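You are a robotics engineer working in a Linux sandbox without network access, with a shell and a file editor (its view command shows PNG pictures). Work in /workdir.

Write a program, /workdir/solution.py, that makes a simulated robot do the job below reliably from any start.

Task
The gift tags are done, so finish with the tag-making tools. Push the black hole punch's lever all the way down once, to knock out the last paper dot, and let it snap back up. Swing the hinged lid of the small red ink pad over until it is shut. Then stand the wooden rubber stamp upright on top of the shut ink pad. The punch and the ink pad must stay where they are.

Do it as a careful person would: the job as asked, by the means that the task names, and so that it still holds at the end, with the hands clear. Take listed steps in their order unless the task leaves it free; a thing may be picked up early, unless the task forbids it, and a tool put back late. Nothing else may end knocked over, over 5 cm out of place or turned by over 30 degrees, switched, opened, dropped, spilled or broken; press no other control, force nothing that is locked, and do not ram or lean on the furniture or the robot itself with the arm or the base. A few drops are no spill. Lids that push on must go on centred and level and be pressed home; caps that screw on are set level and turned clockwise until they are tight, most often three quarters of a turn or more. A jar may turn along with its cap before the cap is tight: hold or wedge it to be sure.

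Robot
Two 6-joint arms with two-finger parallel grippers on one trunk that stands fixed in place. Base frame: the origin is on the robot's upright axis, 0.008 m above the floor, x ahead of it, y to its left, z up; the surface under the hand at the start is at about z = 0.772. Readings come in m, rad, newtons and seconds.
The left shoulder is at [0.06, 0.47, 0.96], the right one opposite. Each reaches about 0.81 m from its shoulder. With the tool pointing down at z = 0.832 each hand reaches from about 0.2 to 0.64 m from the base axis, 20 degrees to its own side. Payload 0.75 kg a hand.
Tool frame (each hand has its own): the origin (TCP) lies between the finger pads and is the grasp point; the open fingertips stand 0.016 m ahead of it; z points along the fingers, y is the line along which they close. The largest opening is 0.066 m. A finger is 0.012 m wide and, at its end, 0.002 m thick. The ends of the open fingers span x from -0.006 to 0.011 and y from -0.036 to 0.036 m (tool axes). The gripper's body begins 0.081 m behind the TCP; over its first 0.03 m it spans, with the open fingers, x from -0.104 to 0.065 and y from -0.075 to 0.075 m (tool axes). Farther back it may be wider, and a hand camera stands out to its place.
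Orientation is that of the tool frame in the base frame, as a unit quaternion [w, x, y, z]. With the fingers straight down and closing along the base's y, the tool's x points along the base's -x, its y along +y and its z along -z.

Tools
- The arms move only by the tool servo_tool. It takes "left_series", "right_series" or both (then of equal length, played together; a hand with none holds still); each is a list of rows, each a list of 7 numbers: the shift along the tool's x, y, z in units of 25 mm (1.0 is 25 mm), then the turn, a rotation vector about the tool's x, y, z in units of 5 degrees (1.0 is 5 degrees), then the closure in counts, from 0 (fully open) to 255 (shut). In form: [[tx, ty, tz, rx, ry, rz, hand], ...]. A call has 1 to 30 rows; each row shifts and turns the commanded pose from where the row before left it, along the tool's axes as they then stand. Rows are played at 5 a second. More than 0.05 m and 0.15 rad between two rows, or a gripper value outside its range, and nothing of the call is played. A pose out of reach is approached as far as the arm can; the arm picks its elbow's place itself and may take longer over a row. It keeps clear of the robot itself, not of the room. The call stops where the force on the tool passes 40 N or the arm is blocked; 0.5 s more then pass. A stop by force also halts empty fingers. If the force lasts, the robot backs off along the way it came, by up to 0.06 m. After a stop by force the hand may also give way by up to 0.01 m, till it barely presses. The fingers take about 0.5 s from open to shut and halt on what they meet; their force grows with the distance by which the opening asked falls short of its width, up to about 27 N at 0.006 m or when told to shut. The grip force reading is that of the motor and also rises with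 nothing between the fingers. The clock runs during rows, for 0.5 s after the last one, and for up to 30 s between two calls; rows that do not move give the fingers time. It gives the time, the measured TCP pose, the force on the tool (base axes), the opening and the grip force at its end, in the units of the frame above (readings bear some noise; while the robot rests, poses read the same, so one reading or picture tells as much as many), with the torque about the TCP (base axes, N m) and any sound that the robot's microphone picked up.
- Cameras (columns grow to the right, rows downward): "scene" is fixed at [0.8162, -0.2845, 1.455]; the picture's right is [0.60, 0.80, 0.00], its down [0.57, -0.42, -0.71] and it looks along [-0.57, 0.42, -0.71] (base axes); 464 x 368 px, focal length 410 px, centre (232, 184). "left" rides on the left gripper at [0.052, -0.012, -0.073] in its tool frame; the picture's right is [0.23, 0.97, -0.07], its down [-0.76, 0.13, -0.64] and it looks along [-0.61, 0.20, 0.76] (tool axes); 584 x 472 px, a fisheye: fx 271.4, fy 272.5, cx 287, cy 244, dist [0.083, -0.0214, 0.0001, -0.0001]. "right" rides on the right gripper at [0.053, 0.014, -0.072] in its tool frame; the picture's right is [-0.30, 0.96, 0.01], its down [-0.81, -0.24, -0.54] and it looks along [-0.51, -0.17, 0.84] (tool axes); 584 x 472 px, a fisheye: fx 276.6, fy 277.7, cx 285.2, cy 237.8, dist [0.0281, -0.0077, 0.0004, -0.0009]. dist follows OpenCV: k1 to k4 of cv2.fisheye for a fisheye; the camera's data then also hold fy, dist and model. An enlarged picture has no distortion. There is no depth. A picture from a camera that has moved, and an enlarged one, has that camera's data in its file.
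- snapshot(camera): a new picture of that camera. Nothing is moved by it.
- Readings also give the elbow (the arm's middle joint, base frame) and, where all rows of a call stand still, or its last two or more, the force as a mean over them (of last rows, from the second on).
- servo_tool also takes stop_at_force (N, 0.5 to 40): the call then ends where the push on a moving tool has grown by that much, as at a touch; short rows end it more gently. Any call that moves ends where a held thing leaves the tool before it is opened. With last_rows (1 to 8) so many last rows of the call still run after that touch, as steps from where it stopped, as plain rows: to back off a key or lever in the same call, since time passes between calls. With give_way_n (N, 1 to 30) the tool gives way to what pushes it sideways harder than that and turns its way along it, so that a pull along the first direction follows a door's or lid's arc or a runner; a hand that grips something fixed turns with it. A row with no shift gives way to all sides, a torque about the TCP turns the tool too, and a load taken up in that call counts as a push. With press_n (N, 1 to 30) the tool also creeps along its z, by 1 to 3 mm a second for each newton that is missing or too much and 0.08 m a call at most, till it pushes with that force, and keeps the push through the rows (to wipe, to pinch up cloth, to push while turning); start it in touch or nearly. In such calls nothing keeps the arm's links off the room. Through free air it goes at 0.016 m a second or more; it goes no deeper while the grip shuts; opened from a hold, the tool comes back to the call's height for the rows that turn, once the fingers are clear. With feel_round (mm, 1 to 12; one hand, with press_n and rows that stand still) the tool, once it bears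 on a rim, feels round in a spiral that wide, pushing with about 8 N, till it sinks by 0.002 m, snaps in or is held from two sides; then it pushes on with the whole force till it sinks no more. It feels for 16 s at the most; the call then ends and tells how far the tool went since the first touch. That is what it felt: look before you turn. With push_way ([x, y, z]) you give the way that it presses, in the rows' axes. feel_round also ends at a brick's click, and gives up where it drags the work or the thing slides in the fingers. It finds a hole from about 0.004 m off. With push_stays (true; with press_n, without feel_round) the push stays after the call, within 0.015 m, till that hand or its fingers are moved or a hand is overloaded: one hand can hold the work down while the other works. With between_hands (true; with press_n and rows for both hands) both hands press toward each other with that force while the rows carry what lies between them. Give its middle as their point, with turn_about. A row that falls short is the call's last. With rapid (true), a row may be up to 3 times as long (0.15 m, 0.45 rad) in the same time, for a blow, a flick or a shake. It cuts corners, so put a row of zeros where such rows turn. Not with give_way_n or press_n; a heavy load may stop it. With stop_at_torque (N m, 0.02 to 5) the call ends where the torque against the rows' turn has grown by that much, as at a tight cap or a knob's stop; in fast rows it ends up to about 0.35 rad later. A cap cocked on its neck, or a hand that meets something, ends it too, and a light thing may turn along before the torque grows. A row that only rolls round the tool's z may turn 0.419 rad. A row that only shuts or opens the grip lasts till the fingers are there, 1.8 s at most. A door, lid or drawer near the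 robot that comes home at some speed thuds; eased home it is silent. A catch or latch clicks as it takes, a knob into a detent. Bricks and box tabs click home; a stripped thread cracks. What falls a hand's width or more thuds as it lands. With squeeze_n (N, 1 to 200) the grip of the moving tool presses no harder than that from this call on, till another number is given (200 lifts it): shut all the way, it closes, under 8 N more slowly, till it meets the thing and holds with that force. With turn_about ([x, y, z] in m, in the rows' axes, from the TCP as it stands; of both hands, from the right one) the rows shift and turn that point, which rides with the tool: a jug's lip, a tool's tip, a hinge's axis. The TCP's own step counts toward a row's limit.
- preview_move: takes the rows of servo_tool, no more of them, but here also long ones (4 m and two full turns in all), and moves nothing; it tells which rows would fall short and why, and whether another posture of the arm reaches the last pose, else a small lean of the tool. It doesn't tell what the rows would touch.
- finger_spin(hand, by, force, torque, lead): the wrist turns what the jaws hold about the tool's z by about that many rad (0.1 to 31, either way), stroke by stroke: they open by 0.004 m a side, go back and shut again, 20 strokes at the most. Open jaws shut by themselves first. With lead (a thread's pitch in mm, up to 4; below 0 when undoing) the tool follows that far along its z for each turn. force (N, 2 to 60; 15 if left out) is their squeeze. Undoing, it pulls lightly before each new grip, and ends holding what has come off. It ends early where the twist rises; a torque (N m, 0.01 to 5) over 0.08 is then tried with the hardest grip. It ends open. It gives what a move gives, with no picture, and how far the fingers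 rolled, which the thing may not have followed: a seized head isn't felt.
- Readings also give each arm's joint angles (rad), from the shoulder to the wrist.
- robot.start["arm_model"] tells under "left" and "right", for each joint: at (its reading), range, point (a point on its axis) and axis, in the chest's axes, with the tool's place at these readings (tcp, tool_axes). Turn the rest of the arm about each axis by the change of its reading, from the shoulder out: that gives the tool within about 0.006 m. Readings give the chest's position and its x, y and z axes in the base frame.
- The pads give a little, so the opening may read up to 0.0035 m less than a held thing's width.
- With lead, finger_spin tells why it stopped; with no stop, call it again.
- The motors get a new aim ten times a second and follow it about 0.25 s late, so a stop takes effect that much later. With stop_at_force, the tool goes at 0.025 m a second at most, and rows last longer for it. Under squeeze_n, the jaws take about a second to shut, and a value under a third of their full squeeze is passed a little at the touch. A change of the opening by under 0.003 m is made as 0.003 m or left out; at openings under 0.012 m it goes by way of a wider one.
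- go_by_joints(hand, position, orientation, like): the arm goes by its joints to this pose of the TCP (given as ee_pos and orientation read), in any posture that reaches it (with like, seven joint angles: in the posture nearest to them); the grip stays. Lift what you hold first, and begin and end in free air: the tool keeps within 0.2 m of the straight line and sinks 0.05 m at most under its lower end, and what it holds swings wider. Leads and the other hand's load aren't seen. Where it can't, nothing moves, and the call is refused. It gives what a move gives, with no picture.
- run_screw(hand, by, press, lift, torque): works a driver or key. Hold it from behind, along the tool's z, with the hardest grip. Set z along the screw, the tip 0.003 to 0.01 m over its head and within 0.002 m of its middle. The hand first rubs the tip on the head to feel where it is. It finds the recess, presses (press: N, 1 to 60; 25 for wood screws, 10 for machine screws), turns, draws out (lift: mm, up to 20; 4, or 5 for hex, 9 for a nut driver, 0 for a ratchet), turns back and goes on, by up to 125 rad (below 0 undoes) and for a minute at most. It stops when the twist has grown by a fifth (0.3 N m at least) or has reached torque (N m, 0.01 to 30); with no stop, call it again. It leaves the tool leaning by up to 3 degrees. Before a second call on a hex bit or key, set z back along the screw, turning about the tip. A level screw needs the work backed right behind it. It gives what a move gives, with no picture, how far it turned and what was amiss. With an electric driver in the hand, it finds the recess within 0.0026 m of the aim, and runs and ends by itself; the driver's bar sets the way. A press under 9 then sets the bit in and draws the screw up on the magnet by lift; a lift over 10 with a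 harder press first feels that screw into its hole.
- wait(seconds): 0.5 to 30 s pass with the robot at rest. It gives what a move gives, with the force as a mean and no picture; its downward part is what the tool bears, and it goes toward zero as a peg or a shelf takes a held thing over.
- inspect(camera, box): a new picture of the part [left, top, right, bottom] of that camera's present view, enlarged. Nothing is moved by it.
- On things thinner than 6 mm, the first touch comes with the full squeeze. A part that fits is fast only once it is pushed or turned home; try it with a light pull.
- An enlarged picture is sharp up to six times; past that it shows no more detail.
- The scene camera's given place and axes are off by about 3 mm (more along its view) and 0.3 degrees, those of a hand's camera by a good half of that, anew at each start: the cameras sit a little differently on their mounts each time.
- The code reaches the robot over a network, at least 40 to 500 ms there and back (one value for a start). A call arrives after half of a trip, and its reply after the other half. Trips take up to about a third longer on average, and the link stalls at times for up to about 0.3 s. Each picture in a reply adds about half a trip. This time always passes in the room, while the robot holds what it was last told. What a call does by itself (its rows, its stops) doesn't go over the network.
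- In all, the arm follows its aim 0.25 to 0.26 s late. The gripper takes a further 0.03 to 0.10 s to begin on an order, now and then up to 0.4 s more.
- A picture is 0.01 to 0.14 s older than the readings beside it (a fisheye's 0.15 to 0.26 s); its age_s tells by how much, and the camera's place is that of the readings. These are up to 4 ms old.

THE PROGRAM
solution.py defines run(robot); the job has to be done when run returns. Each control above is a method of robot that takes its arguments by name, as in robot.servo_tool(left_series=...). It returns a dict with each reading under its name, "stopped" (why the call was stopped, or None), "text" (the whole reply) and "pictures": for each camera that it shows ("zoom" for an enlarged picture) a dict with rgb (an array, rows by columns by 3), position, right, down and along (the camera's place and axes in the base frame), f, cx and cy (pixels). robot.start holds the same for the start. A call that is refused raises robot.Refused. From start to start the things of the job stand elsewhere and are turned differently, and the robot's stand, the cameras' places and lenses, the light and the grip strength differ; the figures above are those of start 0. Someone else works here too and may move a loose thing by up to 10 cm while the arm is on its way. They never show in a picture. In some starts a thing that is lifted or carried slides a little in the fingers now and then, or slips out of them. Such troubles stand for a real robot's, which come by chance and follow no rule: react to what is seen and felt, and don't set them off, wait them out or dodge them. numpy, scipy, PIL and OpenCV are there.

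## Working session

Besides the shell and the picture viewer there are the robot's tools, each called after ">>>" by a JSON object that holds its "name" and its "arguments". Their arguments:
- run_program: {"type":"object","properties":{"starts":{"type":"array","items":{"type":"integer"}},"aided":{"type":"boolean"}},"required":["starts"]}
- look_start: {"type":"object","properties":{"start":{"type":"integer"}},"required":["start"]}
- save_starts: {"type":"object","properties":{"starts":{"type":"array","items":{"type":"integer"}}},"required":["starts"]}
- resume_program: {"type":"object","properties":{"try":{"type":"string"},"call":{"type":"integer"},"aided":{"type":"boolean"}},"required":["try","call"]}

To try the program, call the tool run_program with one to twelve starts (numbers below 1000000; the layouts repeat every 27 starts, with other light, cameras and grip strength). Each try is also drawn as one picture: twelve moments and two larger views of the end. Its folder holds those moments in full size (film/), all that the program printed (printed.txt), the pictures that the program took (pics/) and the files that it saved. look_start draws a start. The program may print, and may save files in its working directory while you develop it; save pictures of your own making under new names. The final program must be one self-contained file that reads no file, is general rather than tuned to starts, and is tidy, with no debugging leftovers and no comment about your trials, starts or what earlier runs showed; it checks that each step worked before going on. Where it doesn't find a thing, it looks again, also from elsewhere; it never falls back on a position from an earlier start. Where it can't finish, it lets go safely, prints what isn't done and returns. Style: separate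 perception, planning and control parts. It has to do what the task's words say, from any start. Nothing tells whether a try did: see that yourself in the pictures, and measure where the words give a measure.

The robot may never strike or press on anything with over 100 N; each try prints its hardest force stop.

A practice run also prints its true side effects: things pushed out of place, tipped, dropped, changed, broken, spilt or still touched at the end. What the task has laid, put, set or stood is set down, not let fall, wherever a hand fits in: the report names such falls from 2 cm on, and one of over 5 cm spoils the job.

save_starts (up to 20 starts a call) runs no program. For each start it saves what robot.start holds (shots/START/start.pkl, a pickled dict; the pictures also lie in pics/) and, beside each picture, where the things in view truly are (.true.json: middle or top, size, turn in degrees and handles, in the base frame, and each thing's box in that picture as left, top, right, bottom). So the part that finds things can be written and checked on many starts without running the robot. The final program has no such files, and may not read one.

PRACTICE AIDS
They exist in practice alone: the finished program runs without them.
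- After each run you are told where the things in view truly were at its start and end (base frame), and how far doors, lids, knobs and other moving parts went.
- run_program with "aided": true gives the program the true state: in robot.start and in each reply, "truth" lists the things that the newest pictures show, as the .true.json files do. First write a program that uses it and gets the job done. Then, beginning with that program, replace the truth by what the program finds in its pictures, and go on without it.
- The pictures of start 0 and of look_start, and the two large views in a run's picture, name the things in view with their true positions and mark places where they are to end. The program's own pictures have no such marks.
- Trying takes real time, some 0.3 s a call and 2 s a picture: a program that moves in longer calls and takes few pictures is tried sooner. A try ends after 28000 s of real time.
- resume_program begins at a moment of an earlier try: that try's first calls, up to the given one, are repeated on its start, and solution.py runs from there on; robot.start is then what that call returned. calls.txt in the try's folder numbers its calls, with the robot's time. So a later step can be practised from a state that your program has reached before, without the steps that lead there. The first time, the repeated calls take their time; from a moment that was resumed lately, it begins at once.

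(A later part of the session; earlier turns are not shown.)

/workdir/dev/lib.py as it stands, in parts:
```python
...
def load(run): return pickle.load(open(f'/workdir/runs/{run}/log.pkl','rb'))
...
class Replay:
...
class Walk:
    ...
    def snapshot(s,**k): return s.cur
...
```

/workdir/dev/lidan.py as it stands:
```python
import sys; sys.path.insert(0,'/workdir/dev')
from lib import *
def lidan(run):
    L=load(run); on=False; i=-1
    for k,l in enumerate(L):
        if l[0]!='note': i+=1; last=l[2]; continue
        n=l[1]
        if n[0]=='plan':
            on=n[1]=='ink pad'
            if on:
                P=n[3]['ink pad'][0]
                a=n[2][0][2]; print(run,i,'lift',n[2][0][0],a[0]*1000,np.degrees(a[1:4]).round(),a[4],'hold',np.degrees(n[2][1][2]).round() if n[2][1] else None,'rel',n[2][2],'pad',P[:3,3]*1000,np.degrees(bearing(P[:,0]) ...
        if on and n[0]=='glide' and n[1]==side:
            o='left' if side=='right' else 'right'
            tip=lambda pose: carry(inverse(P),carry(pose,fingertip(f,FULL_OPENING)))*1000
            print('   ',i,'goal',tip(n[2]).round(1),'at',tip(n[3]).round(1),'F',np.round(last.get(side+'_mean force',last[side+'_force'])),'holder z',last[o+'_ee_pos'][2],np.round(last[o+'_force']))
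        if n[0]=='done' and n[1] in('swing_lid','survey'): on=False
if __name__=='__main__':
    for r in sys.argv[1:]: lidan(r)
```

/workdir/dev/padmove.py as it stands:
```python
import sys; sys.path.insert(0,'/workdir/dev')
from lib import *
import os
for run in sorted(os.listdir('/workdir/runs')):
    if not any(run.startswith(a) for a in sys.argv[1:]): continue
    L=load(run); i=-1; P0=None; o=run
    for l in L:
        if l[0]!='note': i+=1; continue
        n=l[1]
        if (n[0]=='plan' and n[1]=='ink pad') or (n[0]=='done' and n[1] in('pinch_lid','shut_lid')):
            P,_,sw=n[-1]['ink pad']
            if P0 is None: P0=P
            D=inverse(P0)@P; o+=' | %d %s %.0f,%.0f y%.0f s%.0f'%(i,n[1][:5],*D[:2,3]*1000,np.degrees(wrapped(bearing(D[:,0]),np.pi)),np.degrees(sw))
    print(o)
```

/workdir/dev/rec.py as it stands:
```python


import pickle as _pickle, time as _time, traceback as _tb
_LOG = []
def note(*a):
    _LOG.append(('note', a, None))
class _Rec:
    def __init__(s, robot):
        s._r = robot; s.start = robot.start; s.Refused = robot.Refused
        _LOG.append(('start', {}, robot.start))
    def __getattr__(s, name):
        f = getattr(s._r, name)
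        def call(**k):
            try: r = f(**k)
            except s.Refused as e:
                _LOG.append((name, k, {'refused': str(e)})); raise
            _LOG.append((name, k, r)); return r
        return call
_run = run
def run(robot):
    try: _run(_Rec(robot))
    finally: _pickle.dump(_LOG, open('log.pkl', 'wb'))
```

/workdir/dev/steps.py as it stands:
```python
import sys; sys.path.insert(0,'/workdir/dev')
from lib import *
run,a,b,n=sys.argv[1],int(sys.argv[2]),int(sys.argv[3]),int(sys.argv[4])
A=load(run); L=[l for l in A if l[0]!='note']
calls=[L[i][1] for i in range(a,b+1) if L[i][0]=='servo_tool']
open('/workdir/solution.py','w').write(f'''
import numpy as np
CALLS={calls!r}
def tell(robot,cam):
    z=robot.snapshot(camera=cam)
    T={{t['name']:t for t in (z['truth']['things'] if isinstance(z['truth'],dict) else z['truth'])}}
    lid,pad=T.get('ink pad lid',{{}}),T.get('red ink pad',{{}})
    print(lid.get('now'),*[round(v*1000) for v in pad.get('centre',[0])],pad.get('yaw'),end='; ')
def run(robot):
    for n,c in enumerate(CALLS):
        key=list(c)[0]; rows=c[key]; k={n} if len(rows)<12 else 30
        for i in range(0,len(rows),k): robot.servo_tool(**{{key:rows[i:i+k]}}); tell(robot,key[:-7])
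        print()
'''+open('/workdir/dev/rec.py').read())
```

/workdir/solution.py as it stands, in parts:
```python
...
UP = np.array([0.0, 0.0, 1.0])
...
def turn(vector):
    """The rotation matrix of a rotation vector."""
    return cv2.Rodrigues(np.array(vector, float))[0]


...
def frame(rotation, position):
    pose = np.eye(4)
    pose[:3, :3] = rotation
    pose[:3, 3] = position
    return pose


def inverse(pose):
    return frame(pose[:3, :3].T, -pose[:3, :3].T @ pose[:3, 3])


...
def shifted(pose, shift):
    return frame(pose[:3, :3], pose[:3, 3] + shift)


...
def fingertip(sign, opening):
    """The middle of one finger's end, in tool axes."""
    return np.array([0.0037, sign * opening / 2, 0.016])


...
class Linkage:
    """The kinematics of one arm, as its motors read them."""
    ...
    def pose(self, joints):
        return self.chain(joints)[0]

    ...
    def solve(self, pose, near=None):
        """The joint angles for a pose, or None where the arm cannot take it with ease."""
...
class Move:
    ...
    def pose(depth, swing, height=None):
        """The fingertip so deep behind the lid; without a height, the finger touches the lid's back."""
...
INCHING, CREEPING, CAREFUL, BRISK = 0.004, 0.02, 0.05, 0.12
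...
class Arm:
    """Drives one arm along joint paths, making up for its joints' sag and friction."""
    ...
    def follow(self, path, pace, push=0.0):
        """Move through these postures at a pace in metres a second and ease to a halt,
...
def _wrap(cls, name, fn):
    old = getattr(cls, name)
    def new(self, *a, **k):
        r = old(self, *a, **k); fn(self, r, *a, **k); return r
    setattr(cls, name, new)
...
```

>>> {"name": "run_program", "arguments": {"starts": [1001,20502,333333,470004,98765,765432]}}

```text
start 1001: the program ran to its end; ended at 330 s after 162 calls; force stops 0; side effects: none; picture: runs/031_start1001/film.png
truly, at the start (base frame, m): hole punch lever middle [0.503, 0.187, 0.829], turned to -0.0 degrees (shut 0.0, open 16.0); ink pad lid middle [0.284, 0.037, 0.784], turned to -0.0 degrees (shut 0.0, open 180.0); rubber stamp middle [0.57, -0.218, 0.813], turned -174.0 degrees; red ink pad middle [0.332, 0.008, 0.782], turned 59.0 degrees; hole punch middle [0.512, 0.189, 0.792], turned -79.0 degrees; greeting card middle [0.648, 0.207, 0.774], turned -91.0 degrees; fox card middle [0.582, -0.156, 0.774], turned 152.0 degrees; foam tape roll middle [0.653, 0.038, 0.779], turned -95.0 degrees; paper hat cutout middle [0.613, -0.036, 0.775], turned 82.0 degrees; frosted paper sprig middle [0.645, -0.12, 0.774], turned 41.0 degrees; paper poinsettia middle [0.662, -0.027, 0.774], turned 58.0 degrees; plywood sledge shape middle [0.659, -0.03, 0.776], turned 65.0 degrees; paper deer cutout middle [0.666, -0.141, 0.775], turned 19.0 degrees; paper poinsettia middle [0.68, -0.013, 0.775], turned -19.0 degrees; paper baubles cutout middle [0.672, -0.066, 0.775], turned -135.0 degrees; patterned paper sheet middle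 [0.682, 0.382, 0.774], its own corners [[0.627, 0.457, 0.774], [0.608, 0.328, 0.774], [0.736, 0.308, 0.774], [0.756, 0.437, 0.774]], 100% lying open
truly, at the end (base frame, m): hole punch lever middle [0.503, 0.187, 0.829], turned to -0.0 degrees (shut 0.0, open 16.0); ink pad lid middle [0.307, 0.009, 0.789], turned to 180.0 degrees (shut 0.0, open 180.0); rubber stamp middle [0.308, 0.007, 0.83], turned -123.0 degrees; red ink pad middle [0.308, 0.008, 0.782], turned 56.0 degrees; hole punch middle [0.512, 0.189, 0.792], turned -79.0 degrees; fox card middle [0.582, -0.156, 0.774], turned 152.0 degrees
truly, parts that move: hole punch lever turns from 0 (shut) to 16 (open) degrees: -0 at the start, -0 to 16 on the way, -0 at the end; ink pad lid turns from 0 (shut) to 180 (open) degrees: -0 at the start, -0 to 180 on the way, 180 at the end
Done: the punch was pressed once, and the stamp stands on the shut ink pad.

start 20502: the program ran to its end; ended at 327 s after 161 calls; force stops 0; side effects: none; picture: runs/031_start20502/film.png
truly, at the start (base frame, m): hole punch lever middle [0.424, 0.156, 0.843], turned to -0.0 degrees (shut 0.0, open 16.0); ink pad lid middle [0.46, 0.021, 0.796], turned to -0.0 degrees (shut 0.0, open 180.0); rubber stamp middle [0.343, -0.276, 0.825], turned 22.0 degrees; red ink pad middle [0.47, -0.035, 0.794], turned 10.0 degrees; hole punch middle [0.43, 0.148, 0.805], turned -145.0 degrees; fox card middle [0.549, -0.203, 0.786], turned -75.0 degrees; paper hat cutout middle [0.566, -0.081, 0.787], turned 47.0 degrees; greeting card middle [0.59, 0.167, 0.786], turned -91.0 degrees; frosted paper sprig middle [0.605, -0.156, 0.786], turned 45.0 degrees; foam tape roll middle [0.602, 0.003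, 0.79], turned -91.0 degrees; plywood sledge shape middle [0.613, -0.065, 0.788], turned 69.0 degrees; paper poinsettia middle [0.616, -0.062, 0.786], turned 62.0 degrees; paper deer cutout middle [0.627, -0.175, 0.787], turned 23.0 degrees; paper baubles cutout middle [0.628, -0.1, 0.787], turned -131.0 degrees; paper poinsettia middle [0.633, -0.046, 0.786], turned -15.0 degrees; paper poinsettia middle [0.647, -0.068, 0.786], turned -2.0 degrees
truly, at the end (base frame, m): hole punch lever middle [0.424, 0.156, 0.843], turned to -0.0 degrees (shut 0.0, open 16.0); ink pad lid middle [0.471, -0.032, 0.801], turned to 180.0 degrees (shut 0.0, open 180.0); rubber stamp middle [0.474, -0.032, 0.842], turned 9.0 degrees; red ink pad middle [0.471, -0.033, 0.794], turned 10.0 degrees; hole punch middle [0.43, 0.148, 0.805], turned -145.0 degrees; fox card middle [0.549, -0.203, 0.786], turned -75.0 degrees; patterned paper sheet middle [0.607, 0.348, 0.786], its own corners [[0.547, 0.418, 0.786], [0.536, 0.289, 0.786], [0.666, 0.278, 0.786], [0.677, 0.408, 0.786]], 100% lying open; greeting card middle [0.59, 0.167, 0.786], turned -91.0 degrees
truly, parts that move: hole punch lever turns from 0 (shut) to 16 (open) degrees: -0 at the start, -0 to 16 on the way, -0 at the end; ink pad lid turns from 0 (shut) to 180 (open) degrees: -0 at the start, -0 to 180 on the way, 180 at the end
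Done: the punch was pressed once, and the stamp stands on the shut ink pad.

start 333333: the program ran to its end; ended at 372 s after 156 calls; force stops 0; side effects: none; picture: runs/031_start333333/film.png
truly, at the start (base frame, m): hole punch lever middle [0.439, 0.162, 0.832], turned to -0.0 degrees (shut 0.0, open 16.0); ink pad lid middle [0.439, -0.047, 0.788], turned to -0.0 degrees (shut 0.0, open 180.0); rubber stamp middle [0.467, -0.163, 0.816], turned 173.0 degrees; red ink pad middle [0.432, 0.009, 0.785], turned -173.0 degrees; hole punch middle [0.448, 0.161, 0.795], turned -94.0 degrees; fox card middle [0.555, -0.116, 0.778], turned -69.0 degrees; paper hat cutout middle [0.59, -0.055, 0.778], turned 94.0 degrees; greeting card middle [0.591, 0.211, 0.777], turned -81.0 degrees; frosted paper sprig middle [0.617, -0.122, 0.777], turned 47.0 degrees; foam tape roll middle [0.608, 0.037, 0.782], turned -89.0 degrees; plywood sledge shape middle [0.622, -0.03, 0.779], turned 71.0 degrees; paper deer cutout middle [0.64, -0.139, 0.778], turned 25.0 degrees; paper poinsettia middle [0.625, -0.027, 0.777], turned 64.0 degrees; paper baubles cutout middle [0.638, -0.064, 0.778], turned -129.0 degrees; paper poinsettia middle [0.641, -0.011, 0.778], turned -13.0 degrees; paper snowball cutout middle [0.657, -0.052, 0.777], turned 13.0 degrees
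truly, at the end (base frame, m): hole punch lever middle [0.438, 0.162, 0.832], turned to -0.0 degrees (shut 0.0, open 16.0); ink pad lid middle [0.434, 0.01, 0.792], turned to 180.0 degrees (shut 0.0, open 180.0); rubber stamp middle [0.432, 0.013, 0.833], turned -174.0 degrees; red ink pad middle [0.434, 0.011, 0.785], turned -174.0 degrees; hole punch middle [0.448, 0.161, 0.795], turned -94.0 degrees; fox card middle [0.555, -0.116, 0.778], turned -69.0 degrees; greeting card middle [0.591, 0.211, 0.777], turned -81.0 degrees
truly, parts that move: hole punch lever turns from 0 (shut) to 16 (open) degrees: -0 at the start, -0 to 16 on the way, -0 at the end; ink pad lid turns from 0 (shut) to 180 (open) degrees: -0 at the start, -0 to 180 on the way, 180 at the end
Done: the punch was pressed once, and the stamp stands on the shut ink pad.

start 470004: the program ran to its end; ended at 335 s after 148 calls; force stops 0; side effects: none; picture: runs/031_start470004/film.png
truly, at the start (base frame, m): hole punch lever middle [0.449, 0.196, 0.842], turned to -0.0 degrees (shut 0.0, open 16.0); ink pad lid middle [0.505, 0.099, 0.798], turned to -0.0 degrees (shut 0.0, open 180.0); rubber stamp middle [0.574, -0.225, 0.827], turned -103.0 degrees; red ink pad middle [0.473, 0.052, 0.796], turned -35.0 degrees; hole punch middle [0.459, 0.197, 0.805], turned -84.0 degrees; fox card middle [0.585, -0.081, 0.788], turned -13.0 degrees; greeting card middle [0.617, 0.244, 0.788], turned -29.0 degrees; paper hat cutout middle [0.637, -0.017, 0.788], turned 121.0 degrees; foam tape roll middle [0.645, 0.077, 0.792], turned -84.0 degrees; frosted paper sprig middle [0.667, -0.08, 0.788], turned 52.0 degrees; plywood sledge shape middle [0.664, 0.012, 0.79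], turned 76.0 degrees; paper poinsettia middle [0.667, 0.015, 0.788], turned 69.0 degrees; paper baubles cutout middle [0.683, -0.021, 0.789], turned -124.0 degrees; paper deer cutout middle [0.692, -0.096, 0.789], turned 30.0 degrees; paper poinsettia middle [0.682, 0.032, 0.788], turned -8.0 degrees; paper snowball cutout middle [0.701, -0.008, 0.788], turned 18.0 degrees
truly, at the end (base frame, m): hole punch lever middle [0.449, 0.196, 0.842], turned to -0.0 degrees (shut 0.0, open 16.0); ink pad lid middle [0.475, 0.047, 0.803], turned to 180.0 degrees (shut 0.0, open 180.0); rubber stamp middle [0.474, 0.047, 0.844], turned -41.0 degrees; red ink pad middle [0.474, 0.046, 0.796], turned -40.0 degrees; hole punch middle [0.459, 0.197, 0.805], turned -84.0 degrees; greeting card middle [0.617, 0.244, 0.788], turned -29.0 degrees
truly, parts that move: hole punch lever turns from 0 (shut) to 16 (open) degrees: -0 at the start, -0 to 16 on the way, -0 at the end; ink pad lid turns from 0 (shut) to 180 (open) degrees: -0 at the start, -0 to 180 on the way, 180 at the end
Done: the punch was pressed once, and the stamp stands on the shut ink pad.

start 98765: the program ran to its end; ended at 345 s after 155 calls; force stops 0; side effects: none; picture: runs/031_start98765/film.png
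truly, at the start (base frame, m): hole punch lever middle [0.484, 0.134, 0.842], turned to -0.0 degrees (shut 0.0, open 16.0); ink pad lid middle [0.533, 0.026, 0.797], turned to -0.0 degrees (shut 0.0, open 180.0); rubber stamp middle [0.469, -0.225, 0.825], turned 145.0 degrees; red ink pad middle [0.532, -0.03, 0.794], turned -1.0 degrees; fox card middle [0.573, -0.177, 0.787], turned -34.0 degrees; hole punch middle [0.494, 0.132, 0.805], turned -102.0 degrees; paper hat cutout middle [0.593, -0.12, 0.787], turned 103.0 degrees; frosted paper sprig middle [0.62, -0.195, 0.787], turned 39.0 degrees; paper deer cutout middle [0.641, -0.216, 0.787], turned 17.0 degrees; plywood sledge shape middle [0.637, -0.105, 0.789], turned 64.0 degrees; paper baubles cutout middle [0.649, -0.142, 0.788], turned -136.0 degrees; paper poinsettia middle [0.64, -0.102, 0.787], turned 56.0 degrees; paper leaf middle [0.672, -0.175, 0.787], turned -42.0 degrees; foam tape roll middle [0.632, -0.037, 0.791], turned -96.0 degrees; paper snowball cutout middle [0.669, -0.131, 0.787], turned 5.0 degrees; paper leaf middle [0.676, -0.16, 0.787], turned -89.0 degrees
truly, at the end (base frame, m): hole punch lever middle [0.484, 0.134, 0.842], turned to -0.0 degrees (shut 0.0, open 16.0); ink pad lid middle [0.532, -0.03, 0.802], turned to 180.0 degrees (shut 0.0, open 180.0); rubber stamp middle [0.532, -0.029, 0.843], turned 173.0 degrees; red ink pad middle [0.532, -0.031, 0.794], turned -6.0 degrees; hole punch middle [0.494, 0.132, 0.805], turned -102.0 degrees; fox card middle [0.573, -0.177, 0.787], turned -34.0 degrees
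truly, parts that move: hole punch lever turns from 0 (shut) to 16 (open) degrees: -0 at the start, -0 to 16 on the way, -0 at the end; ink pad lid turns from 0 (shut) to 180 (open) degrees: -0 at the start, -0 to 180 on the way, 180 at the end
Done: the punch was pressed once, and the stamp stands on the shut ink pad.

start 765432: the program ran to its end; ended at 336 s after 156 calls; force stops 0; side effects: none; picture: runs/031_start765432/film.png
truly, at the start (base frame, m): hole punch lever middle [0.424, 0.156, 0.843], turned to -0.0 degrees (shut 0.0, open 16.0); ink pad lid middle [0.46, 0.021, 0.796], turned to -0.0 degrees (shut 0.0, open 180.0); rubber stamp middle [0.344, -0.276, 0.825], turned 22.0 degrees; red ink pad middle [0.47, -0.035, 0.794], turned 10.0 degrees; hole punch middle [0.43, 0.148, 0.805], turned -145.0 degrees; fox card middle [0.549, -0.203, 0.786], turned -75.0 degrees; paper hat cutout middle [0.566, -0.081, 0.787], turned 47.0 degrees; frosted paper sprig middle [0.605, -0.156, 0.786], turned 45.0 degrees; plywood sledge shape middle [0.613, -0.064, 0.788], turned 69.0 degrees; paper deer cutout middle [0.627, -0.174, 0.787], turned 23.0 degrees; paper poinsettia middle [0.616, -0.061, 0.786], turned 62.0 degrees; paper baubles cutout middle [0.628, -0.1, 0.787], turned -131.0 degrees; foam tape roll middle [0.602, 0.003, 0.79], turned -91.0 degrees; greeting card middle [0.59, 0.167, 0.786], turned -91.0 degrees; paper poinsettia middle [0.633, -0.046, 0.786], turned -15.0 degrees; paper poinsettia middle [0.647, -0.068, 0.786], turned -2.0 degrees
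truly, at the end (base frame, m): hole punch lever middle [0.424, 0.156, 0.843], turned to -0.0 degrees (shut 0.0, open 16.0); ink pad lid middle [0.474, -0.032, 0.801], turned to 180.0 degrees (shut 0.0, open 180.0); rubber stamp middle [0.473, -0.033, 0.842], turned 14.0 degrees; red ink pad middle [0.474, -0.033, 0.794], turned 11.0 degrees; hole punch middle [0.43, 0.148, 0.805], turned -145.0 degrees; fox card middle [0.549, -0.203, 0.786], turned -75.0 degrees; patterned paper sheet middle [0.606, 0.348, 0.786], its own corners [[0.547, 0.418, 0.786], [0.536, 0.289, 0.786], [0.666, 0.278, 0.786], [0.677, 0.408, 0.786]], 100% lying open; greeting card middle [0.59, 0.167, 0.786], turned -91.0 degrees
truly, parts that move: hole punch lever turns from 0 (shut) to 16 (open) degrees: -0 at the start, -0 to 16 on the way, -0 at the end; ink pad lid turns from 0 (shut) to 180 (open) degrees: -0 at the start, -0 to 180 on the way, 180 at the end
Done: the punch was pressed once, and the stamp stands on the shut ink pad.
```

```bash
cd /workdir && python3 dev/padmove.py 031; python3 dev/tl.py 031_start1001 50 84 | cut -c1-90; python3 dev/lidan.py 031_start1001 2>&1 | tail -3
```

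```text
031_start1001 | 52 ink p 0,0 y0 s0 | 76 pinch -0,-0 y1 s20 | 85 ink p -13,22 y-1 s20 | 140 shut_ -14,20 y-2 s180
031_start20502 | 51 ink p 0,0 y0 s0 | 73 pinch -0,-0 y0 s20 | 79 ink p 1,2 y-1 s20 | 135 shut_ 2,4 y-1 s180
031_start333333 | 54 ink p 0,0 y0 s0 | 76 pinch -0,-0 y0 s20 | 80 ink p -2,1 y-0 s20 | 134 shut_ -2,-1 y0 s180
031_start470004 | 51 ink p 0,0 y0 s0 | 74 pinch -0,-0 y-0 s20 | 78 ink p 2,0 y-0 s20 | 128 shut_ 4,-4 y-4 s180
031_start765432 | 53 ink p 0,0 y0 s0 | 77 pinch 0,0 y-0 s20 | 83 ink p 3,2 y1 s20 | 135 shut_ 4,0 y1 s180
031_start98765 | 51 ink p 0,0 y0 s0 | 74 pinch 0,-0 y0 s20 | 79 ink p -0,-1 y-4 s20 | 135 shut_ -0,-1 y-6 s180
   short [ 1.53  0.42 -0.81] push 0
50 snapshot right
51 inspect scene   fix 258
52 inspect scene
== plan ink pad [('right', np.float64(-0.3))]
53 t108 r n3 z857.0 F[ -6 -15   1] w57 
54 t111 r n10 z805.3 F[-2 -2  5] w57    short [-0.13  1.12  0.44] push 0
55 t112 r n4 z804.5 F[ -9 -19   2] w57    short [-0.33  1.12  1.24] push 0
56 t114 r n4 z808.3 F[ 5 11 -6] w57    short [-0.13 -0.98 -2.56] push 0
57 t115 r n4 z806.6 F[0 0 4] w57    short [-0.63 -1.68 -0.86] push 0
58 t116 r n4 z806.6 F[-2 -3  4] w57    short [-0.63 -1.68 -0.86] push 0
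59 snapshot right
60 inspect scene   fix 124
61 t119 r n4 z806.4 F[ 7 15 -7] w57    short [ 0.7  -0.83 -0.94] push 0
62 t120 r n4 z806.4 F[ 6 15 -6] w57    short [ 0.7  -0.83 -0.94] push 0
63 t122 r n4 z805.6 F[ 9 22 -5] w57    short [ 0.2   0.77 -0.14] push 0
64 t123 r n4 z804.9 F[ -7 -14   2] w57    short [-0.6  -0.83  0.56] push 0
65 t124 r n4 z804.7 F[ 3  7 -7] w57    short [0.4  1.37 0.76] push 0
66 t126 r n6 z793.7 F[-1 -2  5] w57    short [ 0.38  1.32 -0.02] push 0
67 t128 r n3 z791.6 F[-1 -4  5] w51 
68 t135 r n30 z801.4 F[-11 -15   5] w51 
69 t136 r n5 z801.6 F[-6 -6  6] w51    short [0.82 0.88 2.34] push 4
70 t138 r n4 z802.0 F[-11 -15   4] w51    short [0.72 2.08 1.94] push 0
71 t140 r n3 z803.5 F[-2 -3  0] w57 
72 t144 r n16 z812.5 F[ 3  7 -8] w57    short [-0.48 -0.3   1.2 ] push 0
73 t146 r n9 z854.2 F[ 0  0 -9] w57    short [-0.63  0.52  2.45] push 0
74 t147 r n3 z856.1 F[ 0  2 -9] w66 
75 snapshot right
76 inspect scene   fix 178
== pinch_lid
77 t158 r n19 z1037.6 F[8 9 2] w66    short [0.2  0.2  2.39] push 0
78 t162 l n18 z891.6 F[-2  1  4] w66    short [ 1.71 -0.12  0.43] push 0
79 snapshot left
80 inspect scene   fix 235
81 inspect scene
82 t170 l n7 z893.3 F[-9  7  4] w66    short [ 1.61  1.   -0.7 ] push 0
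83 snapshot left
84 inspect scene   fix 166
    a=n[2][0][2]; print(run,i,'lift',n[2][0][0],a[0]*1000,np.degrees(a[1:4]).round(),a[4],'hold',np.degrees(n[2][1][2]).round() if n[2][1] else None,'rel',n[2][2],'pad',P[:3,3]*1000,np.degrees(bearing(P[:,0])).round(1),'swing %.0f'%np.degrees(n[3]['ink pad'][2])); side=n[2][0][0]; f=a[4]
                                                                                     ~^^^
IndexError: tuple index out of range
```

```bash
cd /workdir && python3 dev/steps.py 031_start1001 67 78 30
```

```text
(no output)
```

>>> {"name": "resume_program", "arguments": {"try": "031_start1001", "call": 66, "aided": true}}

```text
start 1001: the program ran to its end; ended at 158 s after 20 calls; force stops 0; side effects: none; picture: runs/032_start1001/film.png
truly, at the start (base frame, m): hole punch lever middle [0.503, 0.187, 0.829], turned to -0.0 degrees (shut 0.0, open 16.0); ink pad lid middle [0.284, 0.037, 0.784], turned to -0.0 degrees (shut 0.0, open 180.0); rubber stamp middle [0.57, -0.218, 0.813], turned -174.0 degrees; red ink pad middle [0.332, 0.008, 0.782], turned 59.0 degrees; hole punch middle [0.512, 0.189, 0.792], turned -79.0 degrees; greeting card middle [0.648, 0.207, 0.774], turned -91.0 degrees; fox card middle [0.582, -0.156, 0.774], turned 152.0 degrees; foam tape roll middle [0.653, 0.038, 0.779], turned -95.0 degrees; paper hat cutout middle [0.613, -0.036, 0.775], turned 82.0 degrees; frosted paper sprig middle [0.645, -0.12, 0.774], turned 41.0 degrees; paper poinsettia middle [0.662, -0.027, 0.774], turned 58.0 degrees; plywood sledge shape middle [0.659, -0.03, 0.776], turned 65.0 degrees; paper deer cutout middle [0.666, -0.141, 0.775], turned 19.0 degrees; paper poinsettia middle [0.68, -0.013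, 0.775], turned -19.0 degrees; paper baubles cutout middle [0.672, -0.066, 0.775], turned -135.0 degrees; patterned paper sheet middle [0.682, 0.382, 0.774], its own corners [[0.627, 0.457, 0.774], [0.608, 0.328, 0.774], [0.736, 0.308, 0.774], [0.756, 0.437, 0.774]], 100% lying open
truly, at the end (base frame, m): hole punch lever middle [0.503, 0.187, 0.829], turned to -0.0 degrees (shut 0.0, open 16.0); ink pad lid middle [0.264, 0.04, 0.79], turned to 11.0 degrees (shut 0.0, open 180.0); rubber stamp middle [0.57, -0.218, 0.813], turned -174.0 degrees; red ink pad middle [0.312, 0.01, 0.782], turned 58.0 degrees; hole punch middle [0.512, 0.189, 0.792], turned -79.0 degrees; paper hat cutout middle [0.613, -0.036, 0.775], turned 82.0 degrees; foam tape roll middle [0.653, 0.038, 0.779], turned -95.0 degrees; fox card middle [0.582, -0.156, 0.774], turned 152.0 degrees; greeting card middle [0.648, 0.207, 0.774], turned -91.0 degrees; plywood sledge shape middle [0.659, -0.03, 0.776], turned 65.0 degrees; paper poinsettia middle [0.662, -0.027, 0.774], turned 58.0 degrees; paper poinsettia middle [0.68, -0.013, 0.775], turned -19.0 degrees; paper baubles cutout middle [0.672, -0.066, 0.775], turned -135.0 degrees; frosted paper sprig middle [0.645, -0.12, 0.774], turned 41.0 degrees; paper poinsettia middle [0.693, -0.035, 0.774], turned -6.0 degrees; paper snowball cutout middle [0.691, -0.055, 0.774], turned 7.0 degrees
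truly, parts that move: hole punch lever turns from 0 (shut) to 16 (open) degrees: -0 at the start, -0 to 16 on the way, -0 at the end; ink pad lid turns from 0 (shut) to 180 (open) degrees: -0 at the start, -0 to 22.3 on the way, 11 at the end
0.0 330 10 782 60.0; 
19.9 333 9 782 60.0; 
21.3 333 9 782 60.0; 
21.7 333 9 782 60.0; 
22.3 335 9 782 60.0; 
19.3 338 9 791 61.0; 
18.9 344 1 832 61.0; 
11.0 312 10 782 58.0; 
11.0 312 10 782 58.0; 
11.0 312 10 782 58.0;
```

```bash
cd /workdir && cat > dev/rs.py <<'E'
"""rs.py RUN CALL BODYFILE: solution.py that resumes with the moving arm's state restored as `a`."""
import sys; sys.path.insert(0,'/workdir/dev')
from lib import *
run,call,body=sys.argv[1],int(sys.argv[2]),open(sys.argv[3]).read()
import os
cache=f'/tmp/rs_{run}_{call}.pkl'
if not os.path.exists(cache):
    src=open(f'/workdir/runs/{run}/solution.py').read().split('def _wrap(')[0]
    import types; m=types.ModuleType('old'); sys.modules['old']=m; exec(src,m.__dict__)
    R=Replay(run); S={}
    class Halt(BaseException): pass
    op=m.Arm.play
    def play(a,*x,**k):
        op(a,*x,**k)
        if R.i>=call: S.update(side=a.side,state={k:np.array(getattr(a,k)).tolist() for k in('goal','aim','way','extra_lead')},grip=a.grip,push=a.push); raise Halt
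    m.Arm.play=play
    try: m.run(R)
    except Halt: pass
    S['start']={k:R.start[k] for k in('arm_model','chest axes','chest position')}
    pickle.dump(S,open(cache,'wb'))
S=pickle.load(open(cache,'rb'))
open('/workdir/solution.py','w').write(''.join(open(f).read() for f in sorted(glob.glob('/workdir/src/*.py')))+f'''
S={S!r}
def tell(robot, arm, tag=''):
    z=robot.snapshot(camera=arm.side)
    T={{t['name']:t for t in (z['truth']['things'] if isinstance(z['truth'],dict) else z['truth'])}}
    lid,pad=T.get('ink pad lid',{{}}),T.get('red ink pad',{{}})
    c=np.r_[pad.get('centre',[0,0,0]),arm.read_pose[2,3]]*1000; tell.c=getattr(tell,'c',c); d=(c-tell.c).round().astype(int)
    print('%s %.0f'%(tag,lid.get('now',-99)),*d[:3],'h%d'%d[3],end='; ')
def run(robot):
    robot.start={{**robot.start,**S['start']}}
    a=Arm(robot,S['side']); a.grip=S['grip']; a.push=S['push']; a.aim_known=True
    for k,v in S['state'].items(): setattr(a,k,np.array(v))
    P0=a.linkage.pose(a.goal); Linkage.REACH=0.6
    def go(lift,rot=(0,0,0),pace=CREEPING,side=0.0):
        tip=frame(np.eye(3),fingertip(INNER,a.opening))
        a.follow([a.linkage.solve(shifted(P0@tip@frame(turn(np.radians(rot)),[0,side*INNER,0])@inverse(tip),lift*UP),a.goal)],pace); tell(robot,a)
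    INNER=-np.sign(P0[2,1]); tell(robot,a)
'''+''.join('    '+l+'\n' for l in body.splitlines())+open('/workdir/dev/rec.py').read())
E
cat > /tmp/b.py <<'E'
go(0.002)
go(0.002,(0,9,0))
go(0.003,(0,-9,0))
go(0.004)
go(0.008)
E
python3 dev/rs.py 031_start1001 71 /tmp/b.py
```

```text
Trouble: the fingers have missed the lid.
```

>>> {"name": "resume_program", "arguments": {"try": "031_start1001", "call": 71, "aided": true}}

```text
start 1001: the program ran to its end; ended at 157 s after 11 calls; force stops 0; side effects: ink pad is still touched; ink pad lid is still touched; picture: runs/033_start1001/film.png
truly, at the start (base frame, m): hole punch lever middle [0.503, 0.187, 0.829], turned to -0.0 degrees (shut 0.0, open 16.0); ink pad lid middle [0.284, 0.037, 0.784], turned to -0.0 degrees (shut 0.0, open 180.0); rubber stamp middle [0.57, -0.218, 0.813], turned -174.0 degrees; red ink pad middle [0.332, 0.008, 0.782], turned 59.0 degrees; hole punch middle [0.512, 0.189, 0.792], turned -79.0 degrees; greeting card middle [0.648, 0.207, 0.774], turned -91.0 degrees; fox card middle [0.582, -0.156, 0.774], turned 152.0 degrees; foam tape roll middle [0.653, 0.038, 0.779], turned -95.0 degrees; paper hat cutout middle [0.613, -0.036, 0.775], turned 82.0 degrees; frosted paper sprig middle [0.645, -0.12, 0.774], turned 41.0 degrees; paper poinsettia middle [0.662, -0.027, 0.774], turned 58.0 degrees; plywood sledge shape middle [0.659, -0.03, 0.776], turned 65.0 degrees; paper deer cutout middle [0.666, -0.141, 0.775], turned 19.0 degrees; paper poinsettia middle [0.68, -0.013, 0.775], turned -19.0 degrees; paper baubles cutout middle [0.672, -0.066, 0.775], turned -135.0 degrees; patterned paper sheet middle [0.682, 0.382, 0.774], its own corners [[0.627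, 0.457, 0.774], [0.608, 0.328, 0.774], [0.736, 0.308, 0.774], [0.756, 0.437, 0.774]], 100% lying open
truly, at the end (base frame, m): hole punch lever middle [0.503, 0.187, 0.829], turned to -0.0 degrees (shut 0.0, open 16.0); ink pad lid middle [0.286, 0.035, 0.796], turned to 22.1 degrees (shut 0.0, open 180.0); rubber stamp middle [0.57, -0.218, 0.813], turned -174.0 degrees; red ink pad middle [0.334, 0.008, 0.782], turned 61.0 degrees; hole punch middle [0.512, 0.189, 0.792], turned -79.0 degrees; paper hat cutout middle [0.613, -0.036, 0.775], turned 82.0 degrees; fox card middle [0.582, -0.156, 0.774], turned 152.0 degrees; foam tape roll middle [0.653, 0.038, 0.779], turned -95.0 degrees; plywood sledge shape middle [0.659, -0.03, 0.776], turned 65.0 degrees; paper poinsettia middle [0.662, -0.027, 0.774], turned 58.0 degrees; frosted paper sprig middle [0.645, -0.12, 0.774], turned 41.0 degrees; paper baubles cutout middle [0.672, -0.066, 0.775], turned -135.0 degrees; paper poinsettia middle [0.68, -0.013, 0.775], turned -19.0 degrees; greeting card middle [0.648, 0.207, 0.774], turned -91.0 degrees; paper poinsettia middle [0.693, -0.035, 0.774], turned -6.0 degrees; paper snowball cutout middle [0.691, -0.055, 0.774], turned 7.0 degrees
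truly, parts that move: hole punch lever turns from 0 (shut) to 16 (open) degrees: -0 at the start, -0 to -0 on the way, -0 at the end; ink pad lid turns from 0 (shut) to 180 (open) degrees: -0 at the start, -0 to 23.7 on the way, 22.1 at the end
 22 0 0 0 h0;  22 0 0 0 h1;  22 0 0 0 h3;  22 0 0 0 h20;  22 0 0 0 h6;  22 0 0 0 h9;
```

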